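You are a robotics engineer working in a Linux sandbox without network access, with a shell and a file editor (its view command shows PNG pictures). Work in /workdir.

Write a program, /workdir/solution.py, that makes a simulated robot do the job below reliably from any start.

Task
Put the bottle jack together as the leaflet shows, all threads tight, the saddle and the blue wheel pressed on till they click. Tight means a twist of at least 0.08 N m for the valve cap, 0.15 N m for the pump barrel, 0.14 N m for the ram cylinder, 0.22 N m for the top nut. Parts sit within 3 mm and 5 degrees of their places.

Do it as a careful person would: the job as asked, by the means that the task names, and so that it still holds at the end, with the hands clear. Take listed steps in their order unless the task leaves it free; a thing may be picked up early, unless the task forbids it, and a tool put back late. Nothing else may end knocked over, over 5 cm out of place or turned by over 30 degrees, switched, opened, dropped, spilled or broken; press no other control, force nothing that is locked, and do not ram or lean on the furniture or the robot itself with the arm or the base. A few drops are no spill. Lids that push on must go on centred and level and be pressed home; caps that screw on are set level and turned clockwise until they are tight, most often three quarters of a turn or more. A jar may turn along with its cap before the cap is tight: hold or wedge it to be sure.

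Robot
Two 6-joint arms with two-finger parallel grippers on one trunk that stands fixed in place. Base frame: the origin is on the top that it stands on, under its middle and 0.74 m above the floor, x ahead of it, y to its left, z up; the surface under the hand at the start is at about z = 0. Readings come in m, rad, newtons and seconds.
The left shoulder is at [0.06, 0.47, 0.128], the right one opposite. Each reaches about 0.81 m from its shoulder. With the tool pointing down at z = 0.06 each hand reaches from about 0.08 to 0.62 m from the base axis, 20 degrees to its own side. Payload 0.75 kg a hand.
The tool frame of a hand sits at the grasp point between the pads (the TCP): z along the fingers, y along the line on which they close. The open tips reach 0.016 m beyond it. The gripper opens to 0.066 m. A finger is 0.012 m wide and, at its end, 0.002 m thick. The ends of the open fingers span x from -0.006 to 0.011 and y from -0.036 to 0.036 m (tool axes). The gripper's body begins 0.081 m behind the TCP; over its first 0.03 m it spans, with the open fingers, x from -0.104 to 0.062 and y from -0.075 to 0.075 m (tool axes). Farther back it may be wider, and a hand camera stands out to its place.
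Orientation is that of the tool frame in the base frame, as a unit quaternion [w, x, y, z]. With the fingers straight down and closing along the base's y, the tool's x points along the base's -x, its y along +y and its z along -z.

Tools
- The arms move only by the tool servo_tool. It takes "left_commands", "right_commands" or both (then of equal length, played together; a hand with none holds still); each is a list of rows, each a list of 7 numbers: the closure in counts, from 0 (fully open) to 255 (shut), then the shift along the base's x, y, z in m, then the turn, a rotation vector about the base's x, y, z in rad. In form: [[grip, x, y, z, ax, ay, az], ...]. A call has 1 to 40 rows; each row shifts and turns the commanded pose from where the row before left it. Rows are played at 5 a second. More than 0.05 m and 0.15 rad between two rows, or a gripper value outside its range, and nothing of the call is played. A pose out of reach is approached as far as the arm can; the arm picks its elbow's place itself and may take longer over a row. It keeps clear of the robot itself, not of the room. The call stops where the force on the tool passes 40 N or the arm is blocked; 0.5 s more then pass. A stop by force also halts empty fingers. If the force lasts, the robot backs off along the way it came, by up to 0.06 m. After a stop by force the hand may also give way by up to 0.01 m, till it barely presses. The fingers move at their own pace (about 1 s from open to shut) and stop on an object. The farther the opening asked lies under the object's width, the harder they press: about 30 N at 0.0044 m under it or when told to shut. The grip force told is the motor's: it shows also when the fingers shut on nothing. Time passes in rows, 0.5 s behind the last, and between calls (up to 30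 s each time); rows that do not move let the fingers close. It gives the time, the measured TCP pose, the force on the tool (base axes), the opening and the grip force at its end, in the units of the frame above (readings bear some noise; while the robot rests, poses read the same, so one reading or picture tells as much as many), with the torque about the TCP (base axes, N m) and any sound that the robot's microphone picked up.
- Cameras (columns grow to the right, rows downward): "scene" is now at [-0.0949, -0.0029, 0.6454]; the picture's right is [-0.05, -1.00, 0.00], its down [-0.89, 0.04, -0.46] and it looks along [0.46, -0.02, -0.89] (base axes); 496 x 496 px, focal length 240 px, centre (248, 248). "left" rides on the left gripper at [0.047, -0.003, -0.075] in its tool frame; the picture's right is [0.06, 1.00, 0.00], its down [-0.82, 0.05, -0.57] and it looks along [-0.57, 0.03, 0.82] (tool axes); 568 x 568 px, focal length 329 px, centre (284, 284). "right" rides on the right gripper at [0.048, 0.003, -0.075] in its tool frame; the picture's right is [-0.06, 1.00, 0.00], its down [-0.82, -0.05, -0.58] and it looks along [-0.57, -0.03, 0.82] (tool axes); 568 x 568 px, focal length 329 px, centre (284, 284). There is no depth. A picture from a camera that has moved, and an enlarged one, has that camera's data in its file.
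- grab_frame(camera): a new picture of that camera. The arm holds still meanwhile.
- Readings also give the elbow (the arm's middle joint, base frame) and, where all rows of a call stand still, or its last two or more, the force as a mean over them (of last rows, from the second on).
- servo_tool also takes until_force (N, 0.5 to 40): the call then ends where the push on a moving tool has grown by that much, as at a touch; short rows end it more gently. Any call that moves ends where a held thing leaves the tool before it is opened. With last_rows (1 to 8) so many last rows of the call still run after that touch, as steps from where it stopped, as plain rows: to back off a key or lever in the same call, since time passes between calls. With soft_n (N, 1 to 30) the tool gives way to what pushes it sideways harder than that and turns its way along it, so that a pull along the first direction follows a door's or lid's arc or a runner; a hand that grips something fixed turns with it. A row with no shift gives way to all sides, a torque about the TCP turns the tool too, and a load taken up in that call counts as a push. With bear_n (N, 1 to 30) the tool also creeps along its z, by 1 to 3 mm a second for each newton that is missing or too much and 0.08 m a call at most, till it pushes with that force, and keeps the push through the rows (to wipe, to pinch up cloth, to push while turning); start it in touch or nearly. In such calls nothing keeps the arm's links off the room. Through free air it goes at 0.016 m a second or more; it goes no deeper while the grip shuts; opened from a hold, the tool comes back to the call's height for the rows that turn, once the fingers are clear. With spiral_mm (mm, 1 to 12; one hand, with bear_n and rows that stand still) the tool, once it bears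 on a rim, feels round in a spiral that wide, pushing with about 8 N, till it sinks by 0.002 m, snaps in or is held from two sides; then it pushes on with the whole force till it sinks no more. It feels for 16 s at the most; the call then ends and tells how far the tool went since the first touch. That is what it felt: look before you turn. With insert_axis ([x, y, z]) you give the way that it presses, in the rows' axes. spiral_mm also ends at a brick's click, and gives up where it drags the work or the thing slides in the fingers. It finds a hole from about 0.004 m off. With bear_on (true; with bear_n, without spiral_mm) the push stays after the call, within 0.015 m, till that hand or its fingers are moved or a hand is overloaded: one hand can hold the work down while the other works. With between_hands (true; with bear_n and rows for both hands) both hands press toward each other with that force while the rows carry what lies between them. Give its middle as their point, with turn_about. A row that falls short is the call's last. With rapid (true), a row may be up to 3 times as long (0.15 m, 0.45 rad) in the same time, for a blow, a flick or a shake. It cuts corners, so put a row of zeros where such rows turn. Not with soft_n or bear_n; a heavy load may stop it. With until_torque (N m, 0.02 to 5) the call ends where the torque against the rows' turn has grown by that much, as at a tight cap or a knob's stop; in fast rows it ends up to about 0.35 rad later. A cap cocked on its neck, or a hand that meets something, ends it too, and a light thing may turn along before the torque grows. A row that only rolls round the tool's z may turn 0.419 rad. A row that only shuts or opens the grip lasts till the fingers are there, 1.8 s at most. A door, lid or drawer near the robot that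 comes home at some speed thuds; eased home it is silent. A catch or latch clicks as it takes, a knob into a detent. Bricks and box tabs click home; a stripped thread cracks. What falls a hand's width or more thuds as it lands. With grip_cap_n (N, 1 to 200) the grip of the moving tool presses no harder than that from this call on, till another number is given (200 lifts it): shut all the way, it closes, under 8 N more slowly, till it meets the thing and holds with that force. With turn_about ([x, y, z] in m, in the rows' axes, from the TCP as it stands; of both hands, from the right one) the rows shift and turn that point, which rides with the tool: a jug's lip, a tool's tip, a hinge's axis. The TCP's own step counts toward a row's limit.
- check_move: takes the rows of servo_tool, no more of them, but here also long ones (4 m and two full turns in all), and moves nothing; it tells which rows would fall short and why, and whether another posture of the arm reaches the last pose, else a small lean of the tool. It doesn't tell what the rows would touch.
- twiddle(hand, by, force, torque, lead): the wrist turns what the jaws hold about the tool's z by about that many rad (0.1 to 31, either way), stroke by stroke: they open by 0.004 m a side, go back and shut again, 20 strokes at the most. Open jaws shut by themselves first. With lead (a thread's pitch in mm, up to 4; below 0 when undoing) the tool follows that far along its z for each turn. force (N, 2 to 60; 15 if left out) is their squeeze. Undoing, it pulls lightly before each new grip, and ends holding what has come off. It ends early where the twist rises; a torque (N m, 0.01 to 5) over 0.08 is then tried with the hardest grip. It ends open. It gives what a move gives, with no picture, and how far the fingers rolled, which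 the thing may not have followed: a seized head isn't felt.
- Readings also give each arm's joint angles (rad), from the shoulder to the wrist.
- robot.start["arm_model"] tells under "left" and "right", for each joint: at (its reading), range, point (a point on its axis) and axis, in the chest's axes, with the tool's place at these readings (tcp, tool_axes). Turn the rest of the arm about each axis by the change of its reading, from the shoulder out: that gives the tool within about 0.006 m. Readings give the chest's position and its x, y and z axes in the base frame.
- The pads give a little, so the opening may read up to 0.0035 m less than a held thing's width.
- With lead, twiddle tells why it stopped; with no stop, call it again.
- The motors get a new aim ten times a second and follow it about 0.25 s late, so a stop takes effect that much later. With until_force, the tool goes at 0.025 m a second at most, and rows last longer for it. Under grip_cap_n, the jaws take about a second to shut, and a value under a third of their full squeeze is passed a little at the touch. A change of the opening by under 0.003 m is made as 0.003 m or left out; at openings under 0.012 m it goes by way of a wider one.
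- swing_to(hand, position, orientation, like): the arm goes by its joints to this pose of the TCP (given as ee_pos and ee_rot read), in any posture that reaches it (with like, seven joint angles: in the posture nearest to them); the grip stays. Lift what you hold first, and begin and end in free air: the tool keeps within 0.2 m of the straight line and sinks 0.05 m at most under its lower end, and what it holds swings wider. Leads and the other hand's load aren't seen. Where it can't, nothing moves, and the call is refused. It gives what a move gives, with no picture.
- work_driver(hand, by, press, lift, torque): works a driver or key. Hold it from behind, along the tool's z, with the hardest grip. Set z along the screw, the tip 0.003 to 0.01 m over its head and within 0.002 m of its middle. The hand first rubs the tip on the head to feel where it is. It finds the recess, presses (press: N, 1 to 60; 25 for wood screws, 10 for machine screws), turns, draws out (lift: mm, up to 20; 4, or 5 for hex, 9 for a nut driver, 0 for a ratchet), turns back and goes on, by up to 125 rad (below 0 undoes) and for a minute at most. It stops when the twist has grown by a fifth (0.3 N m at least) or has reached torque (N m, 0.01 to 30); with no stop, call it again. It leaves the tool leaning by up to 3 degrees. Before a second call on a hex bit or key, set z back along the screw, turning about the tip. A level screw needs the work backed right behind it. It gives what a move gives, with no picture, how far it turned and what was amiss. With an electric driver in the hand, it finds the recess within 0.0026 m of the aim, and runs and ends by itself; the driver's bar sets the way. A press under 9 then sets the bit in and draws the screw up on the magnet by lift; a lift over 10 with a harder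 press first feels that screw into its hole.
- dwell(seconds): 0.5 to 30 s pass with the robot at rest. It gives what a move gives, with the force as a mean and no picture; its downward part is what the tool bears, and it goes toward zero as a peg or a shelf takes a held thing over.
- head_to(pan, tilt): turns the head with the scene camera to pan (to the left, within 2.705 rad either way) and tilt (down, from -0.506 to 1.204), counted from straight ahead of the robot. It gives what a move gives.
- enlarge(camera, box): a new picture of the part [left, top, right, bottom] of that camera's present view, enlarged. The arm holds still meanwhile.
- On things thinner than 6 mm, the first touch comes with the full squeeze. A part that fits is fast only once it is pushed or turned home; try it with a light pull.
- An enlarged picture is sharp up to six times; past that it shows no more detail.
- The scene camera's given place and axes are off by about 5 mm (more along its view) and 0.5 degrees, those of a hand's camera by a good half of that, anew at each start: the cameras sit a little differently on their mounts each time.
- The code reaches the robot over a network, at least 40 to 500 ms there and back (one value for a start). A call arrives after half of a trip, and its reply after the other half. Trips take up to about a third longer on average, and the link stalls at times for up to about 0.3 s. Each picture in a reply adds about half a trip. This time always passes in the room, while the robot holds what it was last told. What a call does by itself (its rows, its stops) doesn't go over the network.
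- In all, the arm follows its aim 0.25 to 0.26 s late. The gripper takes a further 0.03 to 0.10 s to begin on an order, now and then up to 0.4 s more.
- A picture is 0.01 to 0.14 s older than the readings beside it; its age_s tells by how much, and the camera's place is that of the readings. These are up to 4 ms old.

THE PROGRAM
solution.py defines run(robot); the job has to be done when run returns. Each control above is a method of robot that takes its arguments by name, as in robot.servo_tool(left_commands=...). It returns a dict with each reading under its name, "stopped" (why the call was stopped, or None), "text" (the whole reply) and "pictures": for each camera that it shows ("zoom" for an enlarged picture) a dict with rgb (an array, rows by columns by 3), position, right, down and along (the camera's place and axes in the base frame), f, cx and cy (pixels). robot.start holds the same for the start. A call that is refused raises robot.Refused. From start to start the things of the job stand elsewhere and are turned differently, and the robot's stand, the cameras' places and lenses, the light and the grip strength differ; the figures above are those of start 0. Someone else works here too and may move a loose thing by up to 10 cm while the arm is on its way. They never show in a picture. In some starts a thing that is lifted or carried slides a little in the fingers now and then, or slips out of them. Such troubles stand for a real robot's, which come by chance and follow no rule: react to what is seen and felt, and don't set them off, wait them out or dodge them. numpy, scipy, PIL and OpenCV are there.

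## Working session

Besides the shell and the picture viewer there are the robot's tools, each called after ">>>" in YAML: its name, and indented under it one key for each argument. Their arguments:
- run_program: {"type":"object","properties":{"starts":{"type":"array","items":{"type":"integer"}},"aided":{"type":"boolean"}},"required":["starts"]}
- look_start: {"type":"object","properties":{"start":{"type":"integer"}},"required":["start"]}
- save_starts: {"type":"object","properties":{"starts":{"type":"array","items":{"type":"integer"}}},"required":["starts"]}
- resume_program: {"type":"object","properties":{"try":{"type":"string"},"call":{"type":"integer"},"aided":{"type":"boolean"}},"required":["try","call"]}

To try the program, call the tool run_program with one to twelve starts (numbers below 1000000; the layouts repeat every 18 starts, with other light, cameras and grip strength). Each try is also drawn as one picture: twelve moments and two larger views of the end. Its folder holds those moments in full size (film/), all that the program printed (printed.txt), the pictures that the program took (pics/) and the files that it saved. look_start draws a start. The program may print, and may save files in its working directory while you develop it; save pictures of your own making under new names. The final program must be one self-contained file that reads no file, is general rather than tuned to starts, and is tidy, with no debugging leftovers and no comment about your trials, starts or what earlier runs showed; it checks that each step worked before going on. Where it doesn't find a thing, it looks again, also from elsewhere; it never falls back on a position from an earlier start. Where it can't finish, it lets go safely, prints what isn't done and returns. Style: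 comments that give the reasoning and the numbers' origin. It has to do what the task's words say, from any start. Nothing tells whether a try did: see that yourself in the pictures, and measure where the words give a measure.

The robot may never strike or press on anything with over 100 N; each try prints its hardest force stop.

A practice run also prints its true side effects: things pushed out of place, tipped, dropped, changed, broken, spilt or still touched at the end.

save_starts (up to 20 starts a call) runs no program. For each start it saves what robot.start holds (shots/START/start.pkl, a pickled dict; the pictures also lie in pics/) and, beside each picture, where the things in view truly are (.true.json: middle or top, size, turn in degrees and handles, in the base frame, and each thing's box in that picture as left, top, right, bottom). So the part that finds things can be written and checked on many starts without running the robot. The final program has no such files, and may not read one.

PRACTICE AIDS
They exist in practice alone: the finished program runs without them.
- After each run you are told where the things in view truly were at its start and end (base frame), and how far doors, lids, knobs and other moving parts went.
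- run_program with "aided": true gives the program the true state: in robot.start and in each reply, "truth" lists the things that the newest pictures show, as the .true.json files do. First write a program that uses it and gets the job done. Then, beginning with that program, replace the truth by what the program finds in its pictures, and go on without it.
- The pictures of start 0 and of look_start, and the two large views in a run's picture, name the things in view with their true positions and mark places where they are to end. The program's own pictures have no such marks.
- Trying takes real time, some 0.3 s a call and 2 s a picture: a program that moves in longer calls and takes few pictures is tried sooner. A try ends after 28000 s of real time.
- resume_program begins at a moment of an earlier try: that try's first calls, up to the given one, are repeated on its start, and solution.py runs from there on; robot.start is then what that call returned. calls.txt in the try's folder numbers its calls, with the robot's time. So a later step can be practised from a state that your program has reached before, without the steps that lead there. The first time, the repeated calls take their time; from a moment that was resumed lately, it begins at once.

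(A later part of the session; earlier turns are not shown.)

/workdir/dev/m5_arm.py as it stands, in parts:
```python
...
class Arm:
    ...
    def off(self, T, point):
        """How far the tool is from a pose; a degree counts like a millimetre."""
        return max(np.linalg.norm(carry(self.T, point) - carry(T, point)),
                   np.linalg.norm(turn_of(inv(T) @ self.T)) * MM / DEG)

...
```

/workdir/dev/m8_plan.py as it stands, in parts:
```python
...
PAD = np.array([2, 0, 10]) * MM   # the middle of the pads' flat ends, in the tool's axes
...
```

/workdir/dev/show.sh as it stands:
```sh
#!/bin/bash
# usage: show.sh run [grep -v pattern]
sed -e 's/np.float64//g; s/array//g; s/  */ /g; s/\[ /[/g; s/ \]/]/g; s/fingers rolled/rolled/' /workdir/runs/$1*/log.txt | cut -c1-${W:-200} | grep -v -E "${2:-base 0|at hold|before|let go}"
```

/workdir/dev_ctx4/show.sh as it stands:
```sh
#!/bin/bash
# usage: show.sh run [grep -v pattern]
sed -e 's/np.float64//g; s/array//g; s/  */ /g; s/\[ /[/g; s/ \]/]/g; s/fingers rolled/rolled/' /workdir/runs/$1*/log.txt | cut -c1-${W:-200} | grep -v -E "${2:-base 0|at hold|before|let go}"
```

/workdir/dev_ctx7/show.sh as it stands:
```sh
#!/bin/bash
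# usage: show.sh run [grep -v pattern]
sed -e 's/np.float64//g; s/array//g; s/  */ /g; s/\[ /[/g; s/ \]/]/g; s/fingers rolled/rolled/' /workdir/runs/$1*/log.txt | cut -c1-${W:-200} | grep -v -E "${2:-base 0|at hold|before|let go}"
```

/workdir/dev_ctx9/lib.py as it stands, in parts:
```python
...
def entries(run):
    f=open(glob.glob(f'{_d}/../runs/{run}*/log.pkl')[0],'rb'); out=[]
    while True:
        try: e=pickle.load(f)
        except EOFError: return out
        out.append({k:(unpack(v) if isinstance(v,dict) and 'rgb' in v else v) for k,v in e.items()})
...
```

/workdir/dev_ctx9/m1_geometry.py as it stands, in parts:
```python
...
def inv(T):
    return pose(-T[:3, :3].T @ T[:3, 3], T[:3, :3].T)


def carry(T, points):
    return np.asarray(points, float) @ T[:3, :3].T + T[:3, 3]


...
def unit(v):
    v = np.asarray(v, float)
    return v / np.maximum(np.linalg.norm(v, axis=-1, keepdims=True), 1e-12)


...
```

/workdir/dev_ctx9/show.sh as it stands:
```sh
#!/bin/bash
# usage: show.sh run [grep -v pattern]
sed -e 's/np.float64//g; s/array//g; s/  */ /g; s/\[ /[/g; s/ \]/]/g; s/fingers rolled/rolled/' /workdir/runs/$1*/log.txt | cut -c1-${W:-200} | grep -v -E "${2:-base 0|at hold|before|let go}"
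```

```bash
cd /workdir/dev; for s in 73 75 76 79 80 83 84 86 87 88; do echo == $s; W=150 ./show.sh 044_start$s "xxx" | awk '/saved 9 /{p=1} /saved 10 /{p=0} p' | grep -E "leaned|no lean|seated seal|centred|pressed|landed|TROUBLE" | head -14; done
```

```text
== 73
[1441] leaned left 9.9 side [-2.09 -0.35 0.] tilt [0.08 0.27 0.17] F [-2.1 4.1 -0.8] w 3.2 
[1448] seated seal 0.234 0.715 [-2.53 0.71 3.61] 7.451
[1468] centred [-0.44 -2.59 0.] [0.15 0.99] [0.72 -1.35 0.11] 53.200 [0.06 -0.83 -0.52]
[1495] pressed 0.000 2.901
[1502] seated seal 0.755 0.755 [-0.28 0.61 -0.59] 0.350
== 75
[1296] leaned left 9.7 side [-0.1 0.05 0.] tilt [0.02 0.26 0.16] F [0.2 0.4 1.8] w 4.3 
[1303] seated seal 0.343 0.695 [1.99 -0.31 3.12] 8.677
[1317] centred [-0.29 -1.99 0.] [0.7 0.71] [-1.47 -1.09 -0.48] 54.900 [2.39 -4.72 2.13]
[1350] pressed 0.000 1.998
[1357] seated seal 0.250 0.695 [3.97 0. 2.] 14.896
[1373] centred [0.04 -3.97 0.] [-0.01 1.] [-1.65 -1.69 -0.08] 56.000 [0.79 -3.24 -3.6]
[1398] pressed 0.000 -0.990
[1405] seated seal 0.186 0.686 [4.21 -0.7 2.51] 14.245
[1419] centred [-0.66 -4.22 0.] [0.25 0.97] [-2.21 -2.28 -0.49] 57.500 [1.6 -3.82 -1.58]
[1444] pressed 0.000 -1.291
[1451] seated seal 0.203 0.705 [3.95 -0.88 1.89] 13.255
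[1469] centred [-0.84 -3.96 0.] [0.25 0.97] [-1.06 -2.2 -0.39] 57.500 [2.3 -5.72 -2.25]
[1498] pressed 0.000 -1.282
[1505] seated seal 0.205 0.743 [4. -0.73 1.97] 13.554
== 76
[1410] leaned left 9.8 side [-0.3 0.52 0.] tilt [0.02 -0.07 0.14] F [-1.9 2. -0.4] w 4.1 
[1417] seated seal 0.666 0.737 [1.32 -0.2 2.59] 3.598
[1427] centred [-0.16 -1.32 0.] [0.69 0.72] [-0.63 0.52 -1.85] 53.300 [-1.04 1.09 1.63]
[1450] pressed 0.000 4.423
[1457] seated seal 0.699 0.699 [0.5 -0.09 1.12] 0.276
== 79
[1251] leaned left 9.5 side [-0.23 -0.17 0.] tilt [0.01 -0.28 -0.3] F [-0.2 -1.2 1.7] w 4.4 
[1258] seated seal 0.308 0.704 [-1.63 1.14 2.8] 7.248
[1270] centred [1.46 1.35 0.] [0.67 0.74] [0.73 0.02 0.54] 53.600 [0.17 0.2 0.35]
[1297] pressed 0.000 6.185
[1304] seated seal 0.493 0.724 [-0.05 1.59 2.58] 4.794
== 80
[1135] leaned left 10.0 side [-0.23 0.59 0.] tilt [0.14 0.06 -0.17] F [2.1 -1.5 1.8] w 4.2 
[1142] seated seal 0.282 0.463 [0.18 -2.64 3.69] 10.147
[1158] centred [-1.03 -2.44 0.] [-0.45 -0.89] [-1.99 -1.15 0.32] 57.000 [-1.02 0.19 -0.71]
[1181] pressed 0.000 -1.118
[1188] seated seal 0.187 0.738 [-0.51 -4.34 1.15] 13.131
[1201] centred [-2.41 -3.65 0.] [0.45 0.89] [-1.15 -1.61 0.03] 57.000 [0.5 -2.29 -2.5]
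[1224] pressed 0.000 -1.105
[1231] seated seal 0.216 0.580 [-1.92 -5.08 4.1] 12.711
[1245] centred [-4. -3.66 0.] [0.67 0.75] [-1.58 -1.23 0.03] 57.300 [-1.14 0.39 -2.1]
[1270] pressed 0.000 -1.000
[1277] seated seal 0.167 0.617 [-1.7 -4.65 3.96] 12.063
[1289] centred [-3.61 -3.39 0.] [0.67 0.75] [-2.06 -0.77 0.73] 57.300 [-0.35 -2.03 -3.41]
[1308] pressed 0.000 -1.395
[1315] seated seal 0.174 0.635 [-1.6 -4.62 2.47] 8.871
== 83
[1223] leaned left 9.8 side [-0. 0.05 0.] tilt [0.03 -0.02 -0.11] F [0.2 -1.8 2.5] w 3.4 
[1230] seated seal 0.205 0.643 [-1.71 1.53 3.43] 8.878
[1244] centred [1.52 1.72 0.] [0.7 0.71] [1.51 0.98 -0.15] 55.700 [0.43 -0.74 0.21]
[1279] pressed 0.000 -1.185
[1286] seated seal 0.169 0.735 [-3.67 2.98 1.62] 13.796
[1302] centred [2.97 3.68 0.] [0.7 0.71] [2.35 0.8 -0.07] 57.100 [-2.25 3.5 -2.96]
[1335] pressed 0.000 -1.373
[1342] seated seal 0.210 0.694 [-3.05 3.45 2.12] 14.344
[1365] centred [3.43 3.06 0.] [0.7 0.71] [1.53 0.74 -1.06] 56.900 [2.37 -2.32 0.4]
[1392] pressed 0.000 -1.184
[1399] seated seal 0.148 0.609 [-2.98 3.87 3.03] 12.769
[1418] centred [3.86 3. 0.] [0.7 0.71] [0.94 1.03 0.37] 56.900 [-0.72 1.49 -1.01]
[1447] pressed 0.000 -1.061
[1454] seated seal 0.179 0.712 [-2.9 3.34 2.08] 15.560
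== 84
[1269] no lean
[1276] seated seal 0.216 0.711 [-5.06 -0.37 3.8] 8.548
[1293] centred [-3.67 3.5 0.] [0.67 -0.74] [-1.47 -0.26 -1.31] 56.200 [0.21 -2.36 -2.17]
[1322] pressed 0.000 1.328
[1329] seated seal 0.270 0.670 [-4.52 -1.05 3.82] 12.316
[1345] centred [-3.81 2.64 0.] [0.84 -0.54] [-1.19 -0.32 0.85] 56.200 [-2.01 5.69 0.13]
[1372] pressed 0.000 -0.131
[1373] TROUBLE the left arm was stopped in row 2 (left hand): the force on the tool passed its limit at 75 N (the readings are from after the stop); t
[1391] seated seal 0.257 0.517 [-4.79 -3.84 4.32] 13.587
[1394] seated seal 0.288 0.557 [-4.94 -3.97 4.14] 13.581
[1411] centred [-6.26 1. 0.] [1. -0.05] [-1.31 -0.73 0.27] 56.200 [-0.22 1.83 1.3]
[1439] pressed 0.000 -1.490
[1446] seated seal 0.277 0.559 [-2.58 -2.3 1.85] 14.838
[1458] centred [-3.43 0.37 0.] [1. -0.05] [-1.05 0.69 -0.32] 56.600 [-0.01 -0.91 2.66]
== 86
[1249] leaned left 9.9 side [-0.89 -0.41 0.] tilt [0.13 -0.23 -0.58] F [-0.8 1.2 0.2] w 3.9 
[1256] seated seal 0.740 0.740 [-0.28 0.21 3.24] 0.544
[1269] centred [0.29 0.2 0.] [0.9 0.43] [0.29 -0.44 0.12] 53.300 [1.55 -2.33 0.35]
[1295] pressed 0.000 4.222
[1302] seated seal 0.630 0.630 [-0.32 0.69 1.64] 0.182
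== 87
[1507] leaned left 10.0 side [0.92 0.03 0.] tilt [-0.02 -0.15 -0.08] F [-0.5 0.7 1.4] w 4.2 
[1514] seated seal 0.725 0.725 [0.26 0.97 1.24] 0.140
[1524] centred [-0.98 0.19 0.] [0.66 0.75] [-0.98 -0.35 -0.39] 53.300 [-2. 2.02 0.03]
[1554] pressed 0.000 5.160
[1561] seated seal 0.754 0.754 [-0.23 0.14 0.48] 0.419
== 88
[1553] leaned left 10.3 side [1.44 0.3 0.] tilt [0.34 -0.25 -0.37] F [1. -0.8 2.] w 4.4 
[1560] seated seal 0.184 0.660 [2.81 4. 2.21] 11.416
[1583] centred [4.4 -2.13 0.] [0.93 -0.35] [1.16 -0.32 0.78] 56.300 [1.15 -1.58 -0.23]
[1615] pressed 0.000 -1.695
[1622] seated seal 0.167 0.630 [2.13 4.25 2.81] 13.713
[1635] centred [4.54 -1.42 0.] [0.93 -0.36] [1.1 -0.53 0.55] 56.300 [0.59 -0.84 -2.18]
[1659] pressed 0.000 -1.516
[1666] seated seal 0.131 0.611 [2.39 4.22 3.03] 13.115
[1678] centred [4.55 -1.68 0.] [0.94 -0.35] [1.53 0.24 0.36] 56.300 [3.6 -6.07 -1.05]
[1708] pressed 0.000 -1.915
[1715] seated seal 0.131 0.660 [2.01 4.24 2.72] 12.452
[1729] centred [4.51 -1.31 0.] [0.93 -0.35] [1.14 -0.06 -0.21] 56.300 [1.86 -2.56 -0.85]
[1762] pressed 0.000 -1.766
[1769] seated seal 0.177 0.650 [1.82 4.06 2.49] 13.212
```

```bash
cd /workdir/dev; export OMP_NUM_THREADS=1; cat zs.py; S=330 R=0.045 OV=0 python3 zs.py 044_start75:1303,1357,1405 044_start83:1230,1286 044_start88:1560 044_start87:1514,1561 044_start79:1258
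```

```text
"""usage: zs.py run:call,call run:call ... -> zoomed crops around the seat"""
from lib import *
from v import fitted
ims=[];lab=[]; S=int(os.environ.get('S',320)); R=float(os.environ.get('R',0.045)); OV=os.environ.get('OV')
for a in sys.argv[1:]:
    run,cs=a.split(':'); E=entries(run)
    for c in cs.split(','):
        e=[e for e in E if e['call']==int(c) and e['text'].startswith(('seated','load','refind'))][-1]; pic=e['pic']
        T=e['Tc'] if 'Tc' in e else inv(e['mount'])@e['seen'] if 'seen' in e else inv(pic.T)@e['T']
        m=carry(T,middle(SHAPE[e['kind']])); r=R*pic.f/m[2]; k=3
        im=overlay(pic,[(SHAPE[e['kind']],T)] if OV else [],scale=k,gain=1.8)
        p=(pic.pixels(m[None])[0]+.5)*k
        M=np.array([[1,0,-p[0]+r*k],[0,1,-p[1]+r*k]])*S/(2*r*k)
        ims.append(cv2.warpAffine(im,M,(S,S))); lab.append(run[-2:]+' '+c+' '+e['text'][:22])
sheet(ims,min(len(ims),1300//S),labels=lab)
```

View /tmp/a.png

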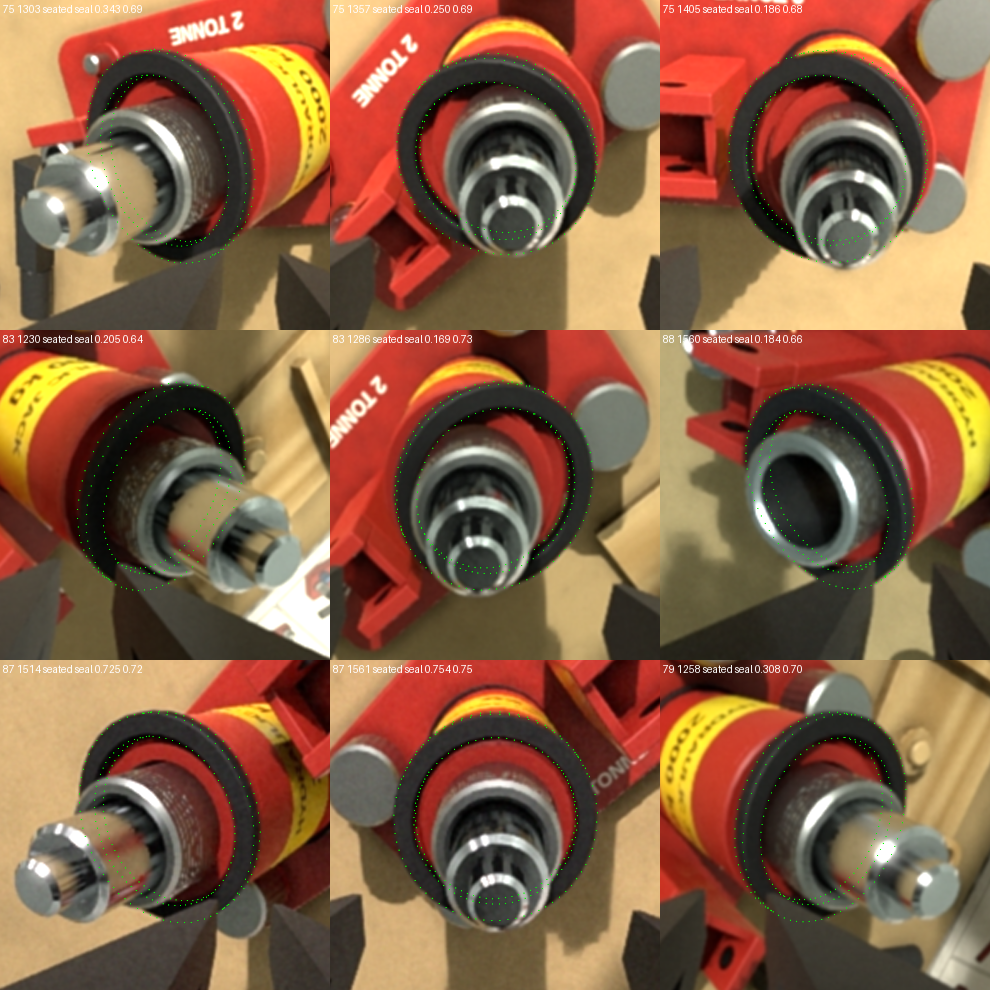

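```bash
cd /workdir/dev; export OMP_NUM_THREADS=1; cat > /tmp/t.py <<'EOF'
from lib import *
for run in ('73','75','76','79','80','83','84','86','87','88'):
    n=0; out=None
    for e in entries('044_start'+run):
        if e['text'].startswith('load seal'):
            T=e['pic'].T@inv(e['mount']); out=unit((carry(T,PAD)-carry(T,e['seen'][:3,3]))*[1,1,0])
        if e['text'].startswith('seated seal') and e['n']==9 and n<3:
            n+=1
            tr=e['truth']; tank=[t for t in tr if t['name']=='oil tank']; cyl=[t for t in tr if t['name']=='ram cylinder']; s=[t for t in tr if t['name']=='tank seal' and t['centre'][2]>.1]
            if not s or not tank: print(run,e['call'],'none'); continue
            d=(np.array(s[0]['centre'])-tank[0]['centre'])*1e3
            S=e['pic'].T@e['Tc']; B=e['pic'].T@e['base']; off=carry(S,[0,0,.0025])-carry(B,[-.027,0,.1115])
            print(run,e['call'],'true out %.1f tang %.1f z %.0f tilt %s'%(d@out,d@np.cross(Z,out),s[0]['centre'][2]*1e3,s[0]['tilt']),'tank tilt',tank[0]['tilt'],'| seen out %.1f tang %.1f z %.1f tilt %s'%(off@out*1e3,off@np.cross(Z,out)*1e3,off[2]*1e3+111.5,e['text'].split()[-1]), s[0].get('size'))
EOF
python3 - < /tmp/t.py
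```

```text
73 1448 true out -3.0 tang -1.1 z 113 tilt 7 tank tilt 0 | seen out -2.9 tang 0.3 z 115.1 tilt 7.451 [0.053, 0.053, 0.005]
73 1502 true out 0.0 tang 0.0 z 112 tilt 0 tank tilt 0 | seen out -0.3 tang 0.6 z 110.9 tilt 0.350 [0.053, 0.053, 0.005]
75 1303 true out -3.8 tang -1.1 z 113 tilt 9 tank tilt 0 | seen out -2.3 tang -0.4 z 114.6 tilt 8.677 [0.053, 0.053, 0.005]
75 1357 true out -5.8 tang -1.6 z 112 tilt 16 tank tilt 0 | seen out -4.4 tang -1.3 z 113.4 tilt 14.896 [0.053, 0.053, 0.005]
75 1405 true out -5.8 tang -1.6 z 113 tilt 14 tank tilt 0 | seen out -4.8 tang -0.6 z 113.9 tilt 14.245 [0.053, 0.053, 0.005]
76 1417 true out -1.9 tang 0.5 z 114 tilt 2 tank tilt 0 | seen out -1.4 tang 0.6 z 114.1 tilt 3.598 [0.053, 0.053, 0.005]
76 1457 true out 0.0 tang 0.0 z 112 tilt 0 tank tilt 0 | seen out -0.5 tang 0.2 z 112.6 tilt 0.276 [0.053, 0.053, 0.005]
79 1258 true out -3.2 tang 0.1 z 113 tilt 7 tank tilt 0 | seen out -2.2 tang -0.7 z 114.3 tilt 7.248 [0.053, 0.053, 0.005]
79 1304 true out -0.6 tang 1.3 z 113 tilt 5 tank tilt 0 | seen out -1.5 tang 1.0 z 114.1 tilt 4.794 [0.053, 0.053, 0.005]
80 1142 true out -0.7 tang -5.3 z 112 tilt 15 tank tilt 0 | seen out -0.6 tang -3.0 z 115.2 tilt 10.147 [0.053, 0.053, 0.005]
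80 1188 true out -1.7 tang -5.6 z 112 tilt 16 tank tilt 0 | seen out -1.7 tang -4.6 z 112.6 tilt 13.131 [0.053, 0.053, 0.005]
80 1231 true out -1.7 tang -5.6 z 112 tilt 16 tank tilt 0 | seen out -3.2 tang -5.0 z 115.5 tilt 12.711 [0.053, 0.053, 0.005]
83 1230 true out -4.2 tang 1.6 z 113 tilt 9 tank tilt 0 | seen out -2.7 tang 0.1 z 114.9 tilt 8.878 [0.053, 0.053, 0.005]
83 1286 true out -5.6 tang 1.6 z 112 tilt 13 tank tilt 0 | seen out -5.3 tang -0.3 z 113.0 tilt 13.796 [0.053, 0.053, 0.005]
83 1342 true out -6.3 tang 0.9 z 112 tilt 14 tank tilt 0 | seen out -5.2 tang 0.5 z 113.5 tilt 14.344 [0.053, 0.053, 0.005]
84 1276 true out 4.7 tang 1.8 z 113 tilt 11 tank tilt 0 | seen out 5.3 tang 1.4 z 115.3 tilt 8.548 [0.053, 0.053, 0.005]
84 1329 true out 5.2 tang 2.7 z 113 tilt 13 tank tilt 0 | seen out 4.8 tang 2.0 z 115.3 tilt 12.316 [0.053, 0.053, 0.005]
84 1391 true out 4.0 tang 4.6 z 113 tilt 12 tank tilt 0 | seen out 4.3 tang 5.1 z 115.8 tilt 13.587 [0.053, 0.053, 0.005]
86 1256 true out -0.5 tang 1.3 z 114 tilt 2 tank tilt 0 | seen out -0.4 tang -0.0 z 114.7 tilt 0.544 [0.053, 0.053, 0.005]
86 1302 true out -1.4 tang 1.8 z 112 tilt 0 tank tilt 0 | seen out -0.7 tang 0.3 z 113.1 tilt 0.182 [0.053, 0.053, 0.005]
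87 1514 true out 0.0 tang 0.0 z 112 tilt 1 tank tilt 0 | seen out -0.5 tang 0.9 z 112.7 tilt 0.140 [0.053, 0.053, 0.005]
87 1561 true out -0.7 tang -0.7 z 112 tilt 0 tank tilt 0 | seen out -0.3 tang -0.0 z 112.0 tilt 0.419 [0.053, 0.053, 0.005]
88 1560 true out -3.8 tang -3.9 z 113 tilt 11 tank tilt 0 | seen out -4.0 tang -3.6 z 113.7 tilt 11.416 [0.053, 0.053, 0.005]
88 1622 true out -4.1 tang -4.8 z 112 tilt 12 tank tilt 0 | seen out -3.4 tang -4.1 z 114.2 tilt 13.713 [0.053, 0.053, 0.005]
88 1666 true out -4.3 tang -2.5 z 113 tilt 12 tank tilt 0 | seen out -3.7 tang -4.0 z 114.5 tilt 13.115 [0.053, 0.053, 0.005]
```

```bash
cd /workdir; ls runs | sed 's/_start.*//' | uniq | tr '\n' ' '; grep -l -i "seal" runs/0[0-3]*/printed.txt runs/0[0-3]*/log.txt 2>/dev/null | head -30
```

```text
002 003 004 005 006 007 008 009 010 011 012 013 014 015 016 017 018 019 020 021 022 023 024 025 026 027 028 029 030 031 032 033 034 035 036 037 038 039 040 041 042 043 044 runs/003_start0/printed.txt
runs/011_start3/log.txt
runs/018_start3/log.txt
runs/019_start3/log.txt
runs/020_start3/log.txt
runs/021_start3/log.txt
runs/028_start3/log.txt
runs/034_start3/log.txt
```

```bash
cd /workdir/dev; for s in 73 75 76 79 80 83 84 86 87 88; do echo == $s; W=150 ./show.sh 044_start$s "xxx" | awk '/saved 5 /{p=1} /saved 6 /{p=0} p' | grep -E "seated seal|centred|pressed|landed|TROUBLE" | head -8; done
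```

```text
== 73
[916] seated seal 0.344 0.676 [1.02 -0.58 3.34] 12.758
[929] centred [0.47 1.07 0.] [-0.99 -0.1] [0.55 0.08 0.28] 54.000 [0.62 0.89 0.48]
[949] pressed 0.000 8.306
[956] seated seal 0.501 0.705 [0.73 -0.31 3.2] 11.741
[967] centred [0.24 0.76 0.] [-0.99 -0.1] [0.21 0.31 -0.33] 54.500 [-2.19 -6.07 2.27]
[985] pressed 13.600 2.995
[1011] pressed -17.000 2.707
[1040] pressed 0.000 2.867
== 75
[743] seated seal 0.455 0.755 [0.01 1.3 10.29] 1.804
[758] centred [1.3 0. 0.] [1. 0.01] [0.11 -0.58 -0.72] 53.300 [0.48 -1.04 0.74]
[782] pressed 0.000 9.761
[789] seated seal 0.762 0.762 [0.58 0.8 3.33] 0.251
[799] centred [0.81 -0.57 0.] [1. 0.01] [-0.36 0.11 0.09] 52.600 [-1.78 2.42 0.46]
[824] pressed 13.600 4.200
[850] pressed -17.000 12.000
[874] pressed 0.000 3.873
== 76
[908] seated seal 0.340 0.784 [0.61 1.6 10.26] 2.076
[921] centred [1.61 -0.56 0.] [1. 0.03] [0.94 0.4 -0.05] 53.600 [-0.05 -0.44 2.89]
[944] pressed 0.000 15.260
[951] seated seal 0.440 0.793 [0.7 0.88 10.34] 1.328
[971] centred [0.9 -0.67 0.] [1. 0.03] [-0.02 0.88 -1.27] 54.000 [1.84 -2.17 -0.13]
[997] pressed 13.600 5.234
[998] TROUBLE the left arm was stopped in row 2 (left hand): the held thing left the tool; the commanded pose is now the measured one
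[1016] seated seal 0.732 0.732 [1.14 0.11 1.69] 0.469
== 79
[800] seated seal 0.246 0.460 [0.02 -2.05 4.22] 7.822
[813] centred [-2. 0.44 0.] [0.97 -0.23] [0.41 0.11 0.06] 53.600 [-1.37 1.38 0.15]
[842] pressed 0.000 3.838
[849] seated seal 0.497 0.664 [-1.56 0.21 0.98] 5.247
== 80
[781] seated seal 0.215 0.300 [-0.08 -0.04 9.74] 1.399
[784] seated seal 0.213 0.611 [1.15 -2.17 5.83] 9.821
[795] centred [0.05 -2.45 0.] [0.2 0.98] [-0.03 -0.48 0.14] 52.800 [1.4 -2.96 -2.36]
[814] pressed 0.000 4.137
[821] seated seal 0.706 0.706 [0.34 -0.85 0.1] 0.249
== 83
[793] seated seal 0.577 0.707 [-1.2 -0.23 8.59] 3.538
[807] centred [-0.23 1.2 0.] [1. 0.] [-0.54 -0.8 -0.08] 53.300 [-0.73 0.42 0.23]
[830] pressed 0.000 3.972
[837] seated seal 0.651 0.719 [-1.31 0.65 1.33] 6.234
== 84
[969] seated seal 0.464 0.641 [0.7 0.3 5.51] 6.903
[986] centred [0.68 -0.34 0.] [0.76 0.64] [-0.11 -1.17 -0.23] 52.500 [0.43 -0.18 1.71]
[1014] pressed 0.000 3.677
[1021] seated seal 0.574 0.637 [-0.22 -1.12 2.23] 7.281
== 86
[798] seated seal 0.267 0.645 [-0.54 -0.01 6.67] 7.541
[812] centred [0.18 0.51 0.] [0.94 -0.35] [0.03 0.25 0.09] 53.300 [-0.08 0.04 0.18]
[836] pressed 0.000 4.309
[843] seated seal 0.731 0.731 [-0.07 1.16 0.24] 0.450
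== 87
[941] seated seal 0.389 0.725 [-0.94 -1.77 4.47] 7.539
[958] centred [1.84 -0.79 0.] [-1. -0.08] [0.43 -0.1 -0.68] 53.600 [2.48 -3.48 -0.52]
[981] pressed 0.000 12.356
[988] seated seal 0.395 0.591 [-0.73 -0.88 9.7] 1.050
[997] centred [0.94 -0.66 0.] [-1. -0.08] [0.4 -0.27 -0.93] 53.600 [2.34 -2.35 0.31]
[1022] pressed 13.600 9.181
[1042] pressed -17.000 4.887
[1043] TROUBLE the left arm was stopped in row 2 (left hand): the held thing left the tool; the commanded pose is now the measured one
== 88
[792] seated seal 0.360 0.711 [0.02 0.85 10.36] 1.782
[809] centred [0.85 0.1 0.] [0.99 0.15] [0.11 -0.05 -0.27] 50.800 [-0.18 -0.16 0.07]
[839] pressed 0.000 3.297
[846] seated seal 0.693 0.693 [-0.06 1.09 0.1] 0.143
```

```bash
cd /workdir; for r in 018 019 020 021; do echo == $r; cut -c1-170 runs/${r}_start3/log.txt | grep -v "base 0\|advance" | head -30; done; ls runs/018_start3
```

```text
== 018
[223] plan washer 0.515 left tilts [0, 0] to [281.37  -5.99  17.  ]
[225] refind washer 0.960 [-6.36  3.85  0.  ] -0.005
[229] at hold [-0.   -0.27  0.63  0.43  2.3  -0.54]
[230] gripped 26.300 [ 0.23 -0.29  1.43 -0.09  0.36 -0.54]
[233] load washer 0.000 (np.float64(0.17), array([-0.09,  0.03, -0.03, -0.  , -0.  , -0.  ])) (np.float64(0.17), array([-0.09,  0.19,  0.11, -0.01, -0.19, -0.  ]))
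[239] before 18.800 [-0.46 -0.39  0.34] [0.06 0.15 0.03]
[240] load washer 0.000 (np.float64(0.26), array([ 0.06, -0.11,  0.03,  0.  , -0.  ,  0.  ])) (np.float64(0.27), array([-0.4 ,  0.31, -0.78, -0.03,  0.5 , -0.  ]))
[246] before 15.800 [0.09 0.03 0.45] [ 0.04  0.03 -0.45]
[247] in left 13.2 side [ 0.38 -0.79  0.  ] tilt [ 0.04  0.2  -0.13] F [-0.2  0.7  8.1] w 0.0 
[248] bear left 13.2 side [ 0.38 -0.79  0.  ] tilt [ 0.04  0.2  -0.13] F [ 1.14 -2.46  6.28] w 0.0 
[250] let go [280.29  -3.86  46.03] [-1.69  2.57  1.54]
[253] after []
[253] saved 4
[253] plan barrel 0.012 right tilts [0, 0] to [ 150.  -179.5   12.6]
[256] refind barrel 0.929 [1.28 5.08 0.  ] 0.820
[264] at hold [ 0.14  0.16  2.79  1.63 -2.47 -0.37]
[265] gripped 24.100 [ 0.14  0.16  2.79  1.63 -2.47 -0.37]
[268] load barrel 24.100 (np.float64(0.68), array([0.01, 0.09, 0.72, 0.  , 0.26, 0.02])) (np.float64(0.68), array([-0.02,  0.1 ,  0.75,  0.01,  0.76,  0.06]))
[272] put left 0.1 side [-0.02 -0.67  0.  ] tilt [ 0.07  0.34 -0.12] F [-1.04 -3.48  3.16] w 24.1 
[274] let go [ 150.01 -207.27   21.  ] [-0.24 -1.09 -1.42]
[275] plan barrel 2.109 right tilts [45, 45] to [125. -25.   0.]
[277] refind barrel 0.946 [ 0.17  0.83 -0.  ] 0.054
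[284] at hold [ 0.37 -0.32  0.34  0.41  1.32  8.79]
[285] gripped 24.100 [ 0.25 -0.36 -0.05  2.77  4.4  12.51]
[288] load barrel 24.100 (np.float64(0.73), array([ 0.02,  0.12, -0.15, -0.03, -0.08, -0.03])) (np.float64(0.73), array([ 0.05,  0.12, -0.18, -0.06, -0.12, -0.06]))
[292] put left -3.0 side [0.87 1.36 0.  ] tilt [-0.05  0.09 -0.15] F [0.82 0.59 1.57] w 24.1 
[293] let go [131.13 -29.76  31.13] [0.09 0.42 2.3 ]
[294] plan barrel 0.062 left tilts [0, 0] to [281.98  -7.69  19.5 ]
[297] refind barrel 0.888 [-0.92  0.91 -0.  ] 3.355
[301] at hold [-0.17 -0.18 -0.45  0.42 -1.61 -0.05]
== 019
[225] refind washer 0.961 [-6.37  3.79  0.  ] -0.363
[236] grip 200 tool [-0.55 -0.17  0.09] w 26.3 32.900 None [([0.427, 0.322, 0.017], 0)]
[238] lift 3 tool [-0.44 -0.27  0.29] w 26.3 32.700 None [([0.428, 0.321, 0.018], 0)]
[240] lift 6 tool [ 1.8  -1.05  6.25] w 26.3 33.100 None [([0.43, 0.32, 0.024], 0)]
[242] lift 12 tool [ 0.22 -1.09 11.43] w 26.3 32.800 None [([0.428, 0.32, 0.029], 0)]
[252] refind washer 0.969 [ 0.23 -1.82  0.  ] 1.682
[260] grip 8 tool [ 1.46 -0.28  1.86] w 27.4 9.400 None [([0.428, 0.32, 0.017], 0)]
[262] lift 3 tool [-1.46  0.78  1.98] w 27.4 9.200 None [([0.425, 0.321, 0.017], 0)]
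[264] lift 6 tool [-1.85  0.87  3.48] w 27.4 8.100 None [([0.425, 0.321, 0.019], 0)]
[266] lift 12 tool [ 0.61 -0.21 11.53] w 27.4 8.500 None [([0.427, 0.32, 0.027], 0)]
[274] refind seal 0.935 [-8.85  3.44  0.  ] 9.358
[284] grip 48 tool [ 0.22 -0.18  0.16] w 47.7 0.200 None [([0.46, 0.457, 0.019], 0), ([0.45, 0.377, 0.019], 0)]
[286] lift tool [-0.03 -1.39  5.34] w 47.4 0.900 None [([0.46, 0.457, 0.019], 0), ([0.45, 0.376, 0.02], 0)]
[297] grip 44 tool [-0.58 -0.4  -0.14] w 42.5 1.000 None [([0.46, 0.457, 0.019], 0), ([0.45, 0.376, 0.019], 0)]
[299] lift tool [-0.44  0.2   7.06] w 42.2 0.100 None [([0.46, 0.457, 0.019], 0), ([0.45, 0.377, 0.019], 0)]
[315] grip cap 1.5 tool [0.41 0.41 0.56] w 37.4 2.800 None [([0.461, 0.457, 0.019], 0), ([0.452, 0.377, 0.019], 0)]
[317] lift tool [ 0.28 -0.8   8.83] w 26.6 0.100 stopped in row 1 (left hand): the held thing left the tool; the commanded pose is now the measured one [([0.461, 0.457, 0
[332] grip cap 3 tool [0.92 0.12 1.05] w 30.7 1.800 None [([0.484, 0.451, 0.018], 0), ([0.453, 0.375, 0.018], 0)]
[334] lift tool [-1.16  0.08  3.48] w 14.8 0.000 None [([0.484, 0.451, 0.019], 0), ([0.453, 0.375, 0.019], 0)]
[350] grip cap 8 tool [-0.17 -0.18  1.06] w 0.0 25.500 None [([0.484, 0.452, 0.019], 0), ([0.453, 0.376, 0.019], 0)]
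[352] lift tool [ 0.27 -0.49  7.35] w 0.0 26.300 None [([0.484, 0.452, 0.019], 0), ([0.453, 0.376, 0.019], 0)]
== 020
[223] plan washer 0.442 left tilts [15, 15] to [281.37  -5.99  17.  ]
[225] refind washer 0.976 [-6.12  3.64  0.  ] 0.001
[233] at hold [-0.77 -0.61 -0.09 -1.7  -3.56  3.6 ]
[234] gripped 25.900 [ 0.52 -0.57  0.13 -2.09  4.73  7.97]
[239] load washer 0.000 (np.float64(0.2), array([-0.15,  0.07, -0.05, -0.  , -0.01, -0.  ])) (np.float64(0.21), array([-2.47, -0.32, -0.74,  0.05, -1.24,  0.02]))
[245] before 18.800 [ 0.11 -0.96  0.66] [-0.01 -0.31 -0.22]
[246] load washer 0.000 (np.float64(0.11), array([-0.03, -0.01, -0.01,  0.  , -0.  ,  0.  ])) (np.float64(0.31), array([-2.59,  0.27, -1.29, -0.04, -1.41, -0.02]))
[252] before 15.800 [ 0.87  0.37 -1.16] [-0.01  0.08  0.03]
[253] in left 14.1 side [ 1.26 -1.12  0.  ] tilt [-0.4  -0.2   0.14] F [ 0.2 -0.9  2.1] w 0.0 
[254] bear left 13.7 side [ 1.18 -1.03  0.  ] tilt [-0.46 -0.26 -0.03] F [ 1.54 -4.83  6.82] w 0.0 
[255] snap washer down tool [67.06  0.57 45.95] w 0.0 [ 1.54 -4.83  6.82] []
[257] let go [281.62  -7.8   48.77] [ 0.63 -2.39  0.2 ]
[260] after []
[260] saved 4
[260] plan seal 0.518 left tilts [0, 0] to [281.82  84.79  17.  ]
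== 021
[223] plan washer 0.502 left tilts [0, 0] to [281.37  -5.99  17.  ]
[225] refind washer 0.955 [-6.43  3.83  0.  ] 0.014
[231] at hold [ 0.1   0.62  0.04 -2.04  0.89 -4.6 ]
[232] gripped 26.600 [ 1.18  0.09  0.82 -1.    4.75 -4.6 ]
[237] load washer 0.000 (np.float64(0.2), array([-0.07, -0.01, -0.04,  0.  , -0.01,  0.  ])) (np.float64(0.3), array([-2.25, -0.04, -1.04,  0.  , -1.08,  0.  ]))
[243] before 18.800 [-0.13 -0.01  0.7 ] [ 0.06 -0.05  0.04]
[244] load washer 0.000 (np.float64(0.18), array([-0.25,  0.  , -0.08,  0.  ,  0.01, -0.  ])) (np.float64(0.39), array([-1.9 ,  0.17, -0.93, -0.01,  0.06, -0.02]))
[250] before 15.800 [ 0.48 -0.49  0.1 ] [-0.14 -0.08 -0.12]
[251] in left 15.8 side [ 0.43 -0.51  0.  ] tilt [-0.06 -0.16  0.36] F [-1.1  0.7 12.2] w 0.0 
[252] bear left 15.9 side [ 0.38 -0.41  0.  ] tilt [ 0.1  -0.16  0.37] F [-1.05  2.    6.73] w 0.0 
[253] snap washer down tool [62.06  1.14 46.14] w 0.0 [-1.05  2.    6.73] []
[255] let go [282.67  -1.83  46.15] [ 0.5  -0.45 -0.38]
[258] after []
[258] saved 4
[258] plan seal 0.518 left tilts [0, 0] to [280.6   86.01  17.  ]
[260] refind seal 0.929 [-7.06  4.45  0.  ] -2.090
[265] at hold [ 0.38  0.04  0.09  0.87 -0.01 -0.11]
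[266] gripped 3.700 [ 0.13  1.37 -0.29 -7.61  0.45 -0.11]
[271] load seal 3.700 (np.float64(0.32), array([ 0.81,  0.24,  0.5 , -0.06,  0.07,  0.06])) (np.float64(0.77), array([ 2.03, -0.21,  1.19,  0.3 , -0.99,  0.1 ]))
[277] before 17.200 [-0.12  0.44 -0.53] [-0.14 -0.03 -0.29]
[278] load seal 3.700 (np.float64(0.71), array([-0.01,  0.01, -0.01, -0.  , -0.05, -0.  ])) (np.float64(0.71), array([ 0.  , -0.  , -0.06, -0.08, -0.32, -0.  ]))
[284] before 14.200 [ 0.28 -0.15  0.89] [0.   0.06 0.19]
[285] snap before tool [-31.18 -24.51  49.89] w 3.7 [-2.5  4.2 -1.3] [([-25.0, -2.0, 35.0], 2)]
[285] saved seal
[286] in left 11.6 side [ 0.26 -0.33  0.  ] tilt [0.25 0.3  0.04] F [ 0.8 -0.6  4.3] w 3.7 
[287] bear left 10.0 side [ 0.56 -0.53  0.  ] tilt [ 0.25  0.47 -0.04] F [ 0.3  -0.07  5.03] w 3.3 
[288] bear left 9.6 side [ 0.56 -0.53  0.  ] tilt [ 0.25  0.47 -0.04] F [-0.25  0.4   5.68] w 3.3 
[289] snap down tool [-30.81 -24.32  44.3 ] w 3.3 [-0.25  0.4   5.68] [([-25.0, -2.0, 30.0], 2)]
[292] snap open 8 tool [-32.1  -25.93  44.22] w 7.0 [-0.8   1.61  1.2 ] [([-25.0, -2.0, 30.0], 2)]
[294] snap open 13 tool [-31.27 -28.7   44.13] w 12.9 [-1.33  1.43  2.3 ] [([-25.0, -2.0, 30.0], 2)]
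calls.txt
film
film.png
log.pkl
log.txt
pics
printed.txt
replies.txt
solution.py
state_4.pkl
state_5.pkl
state_6.pkl
```

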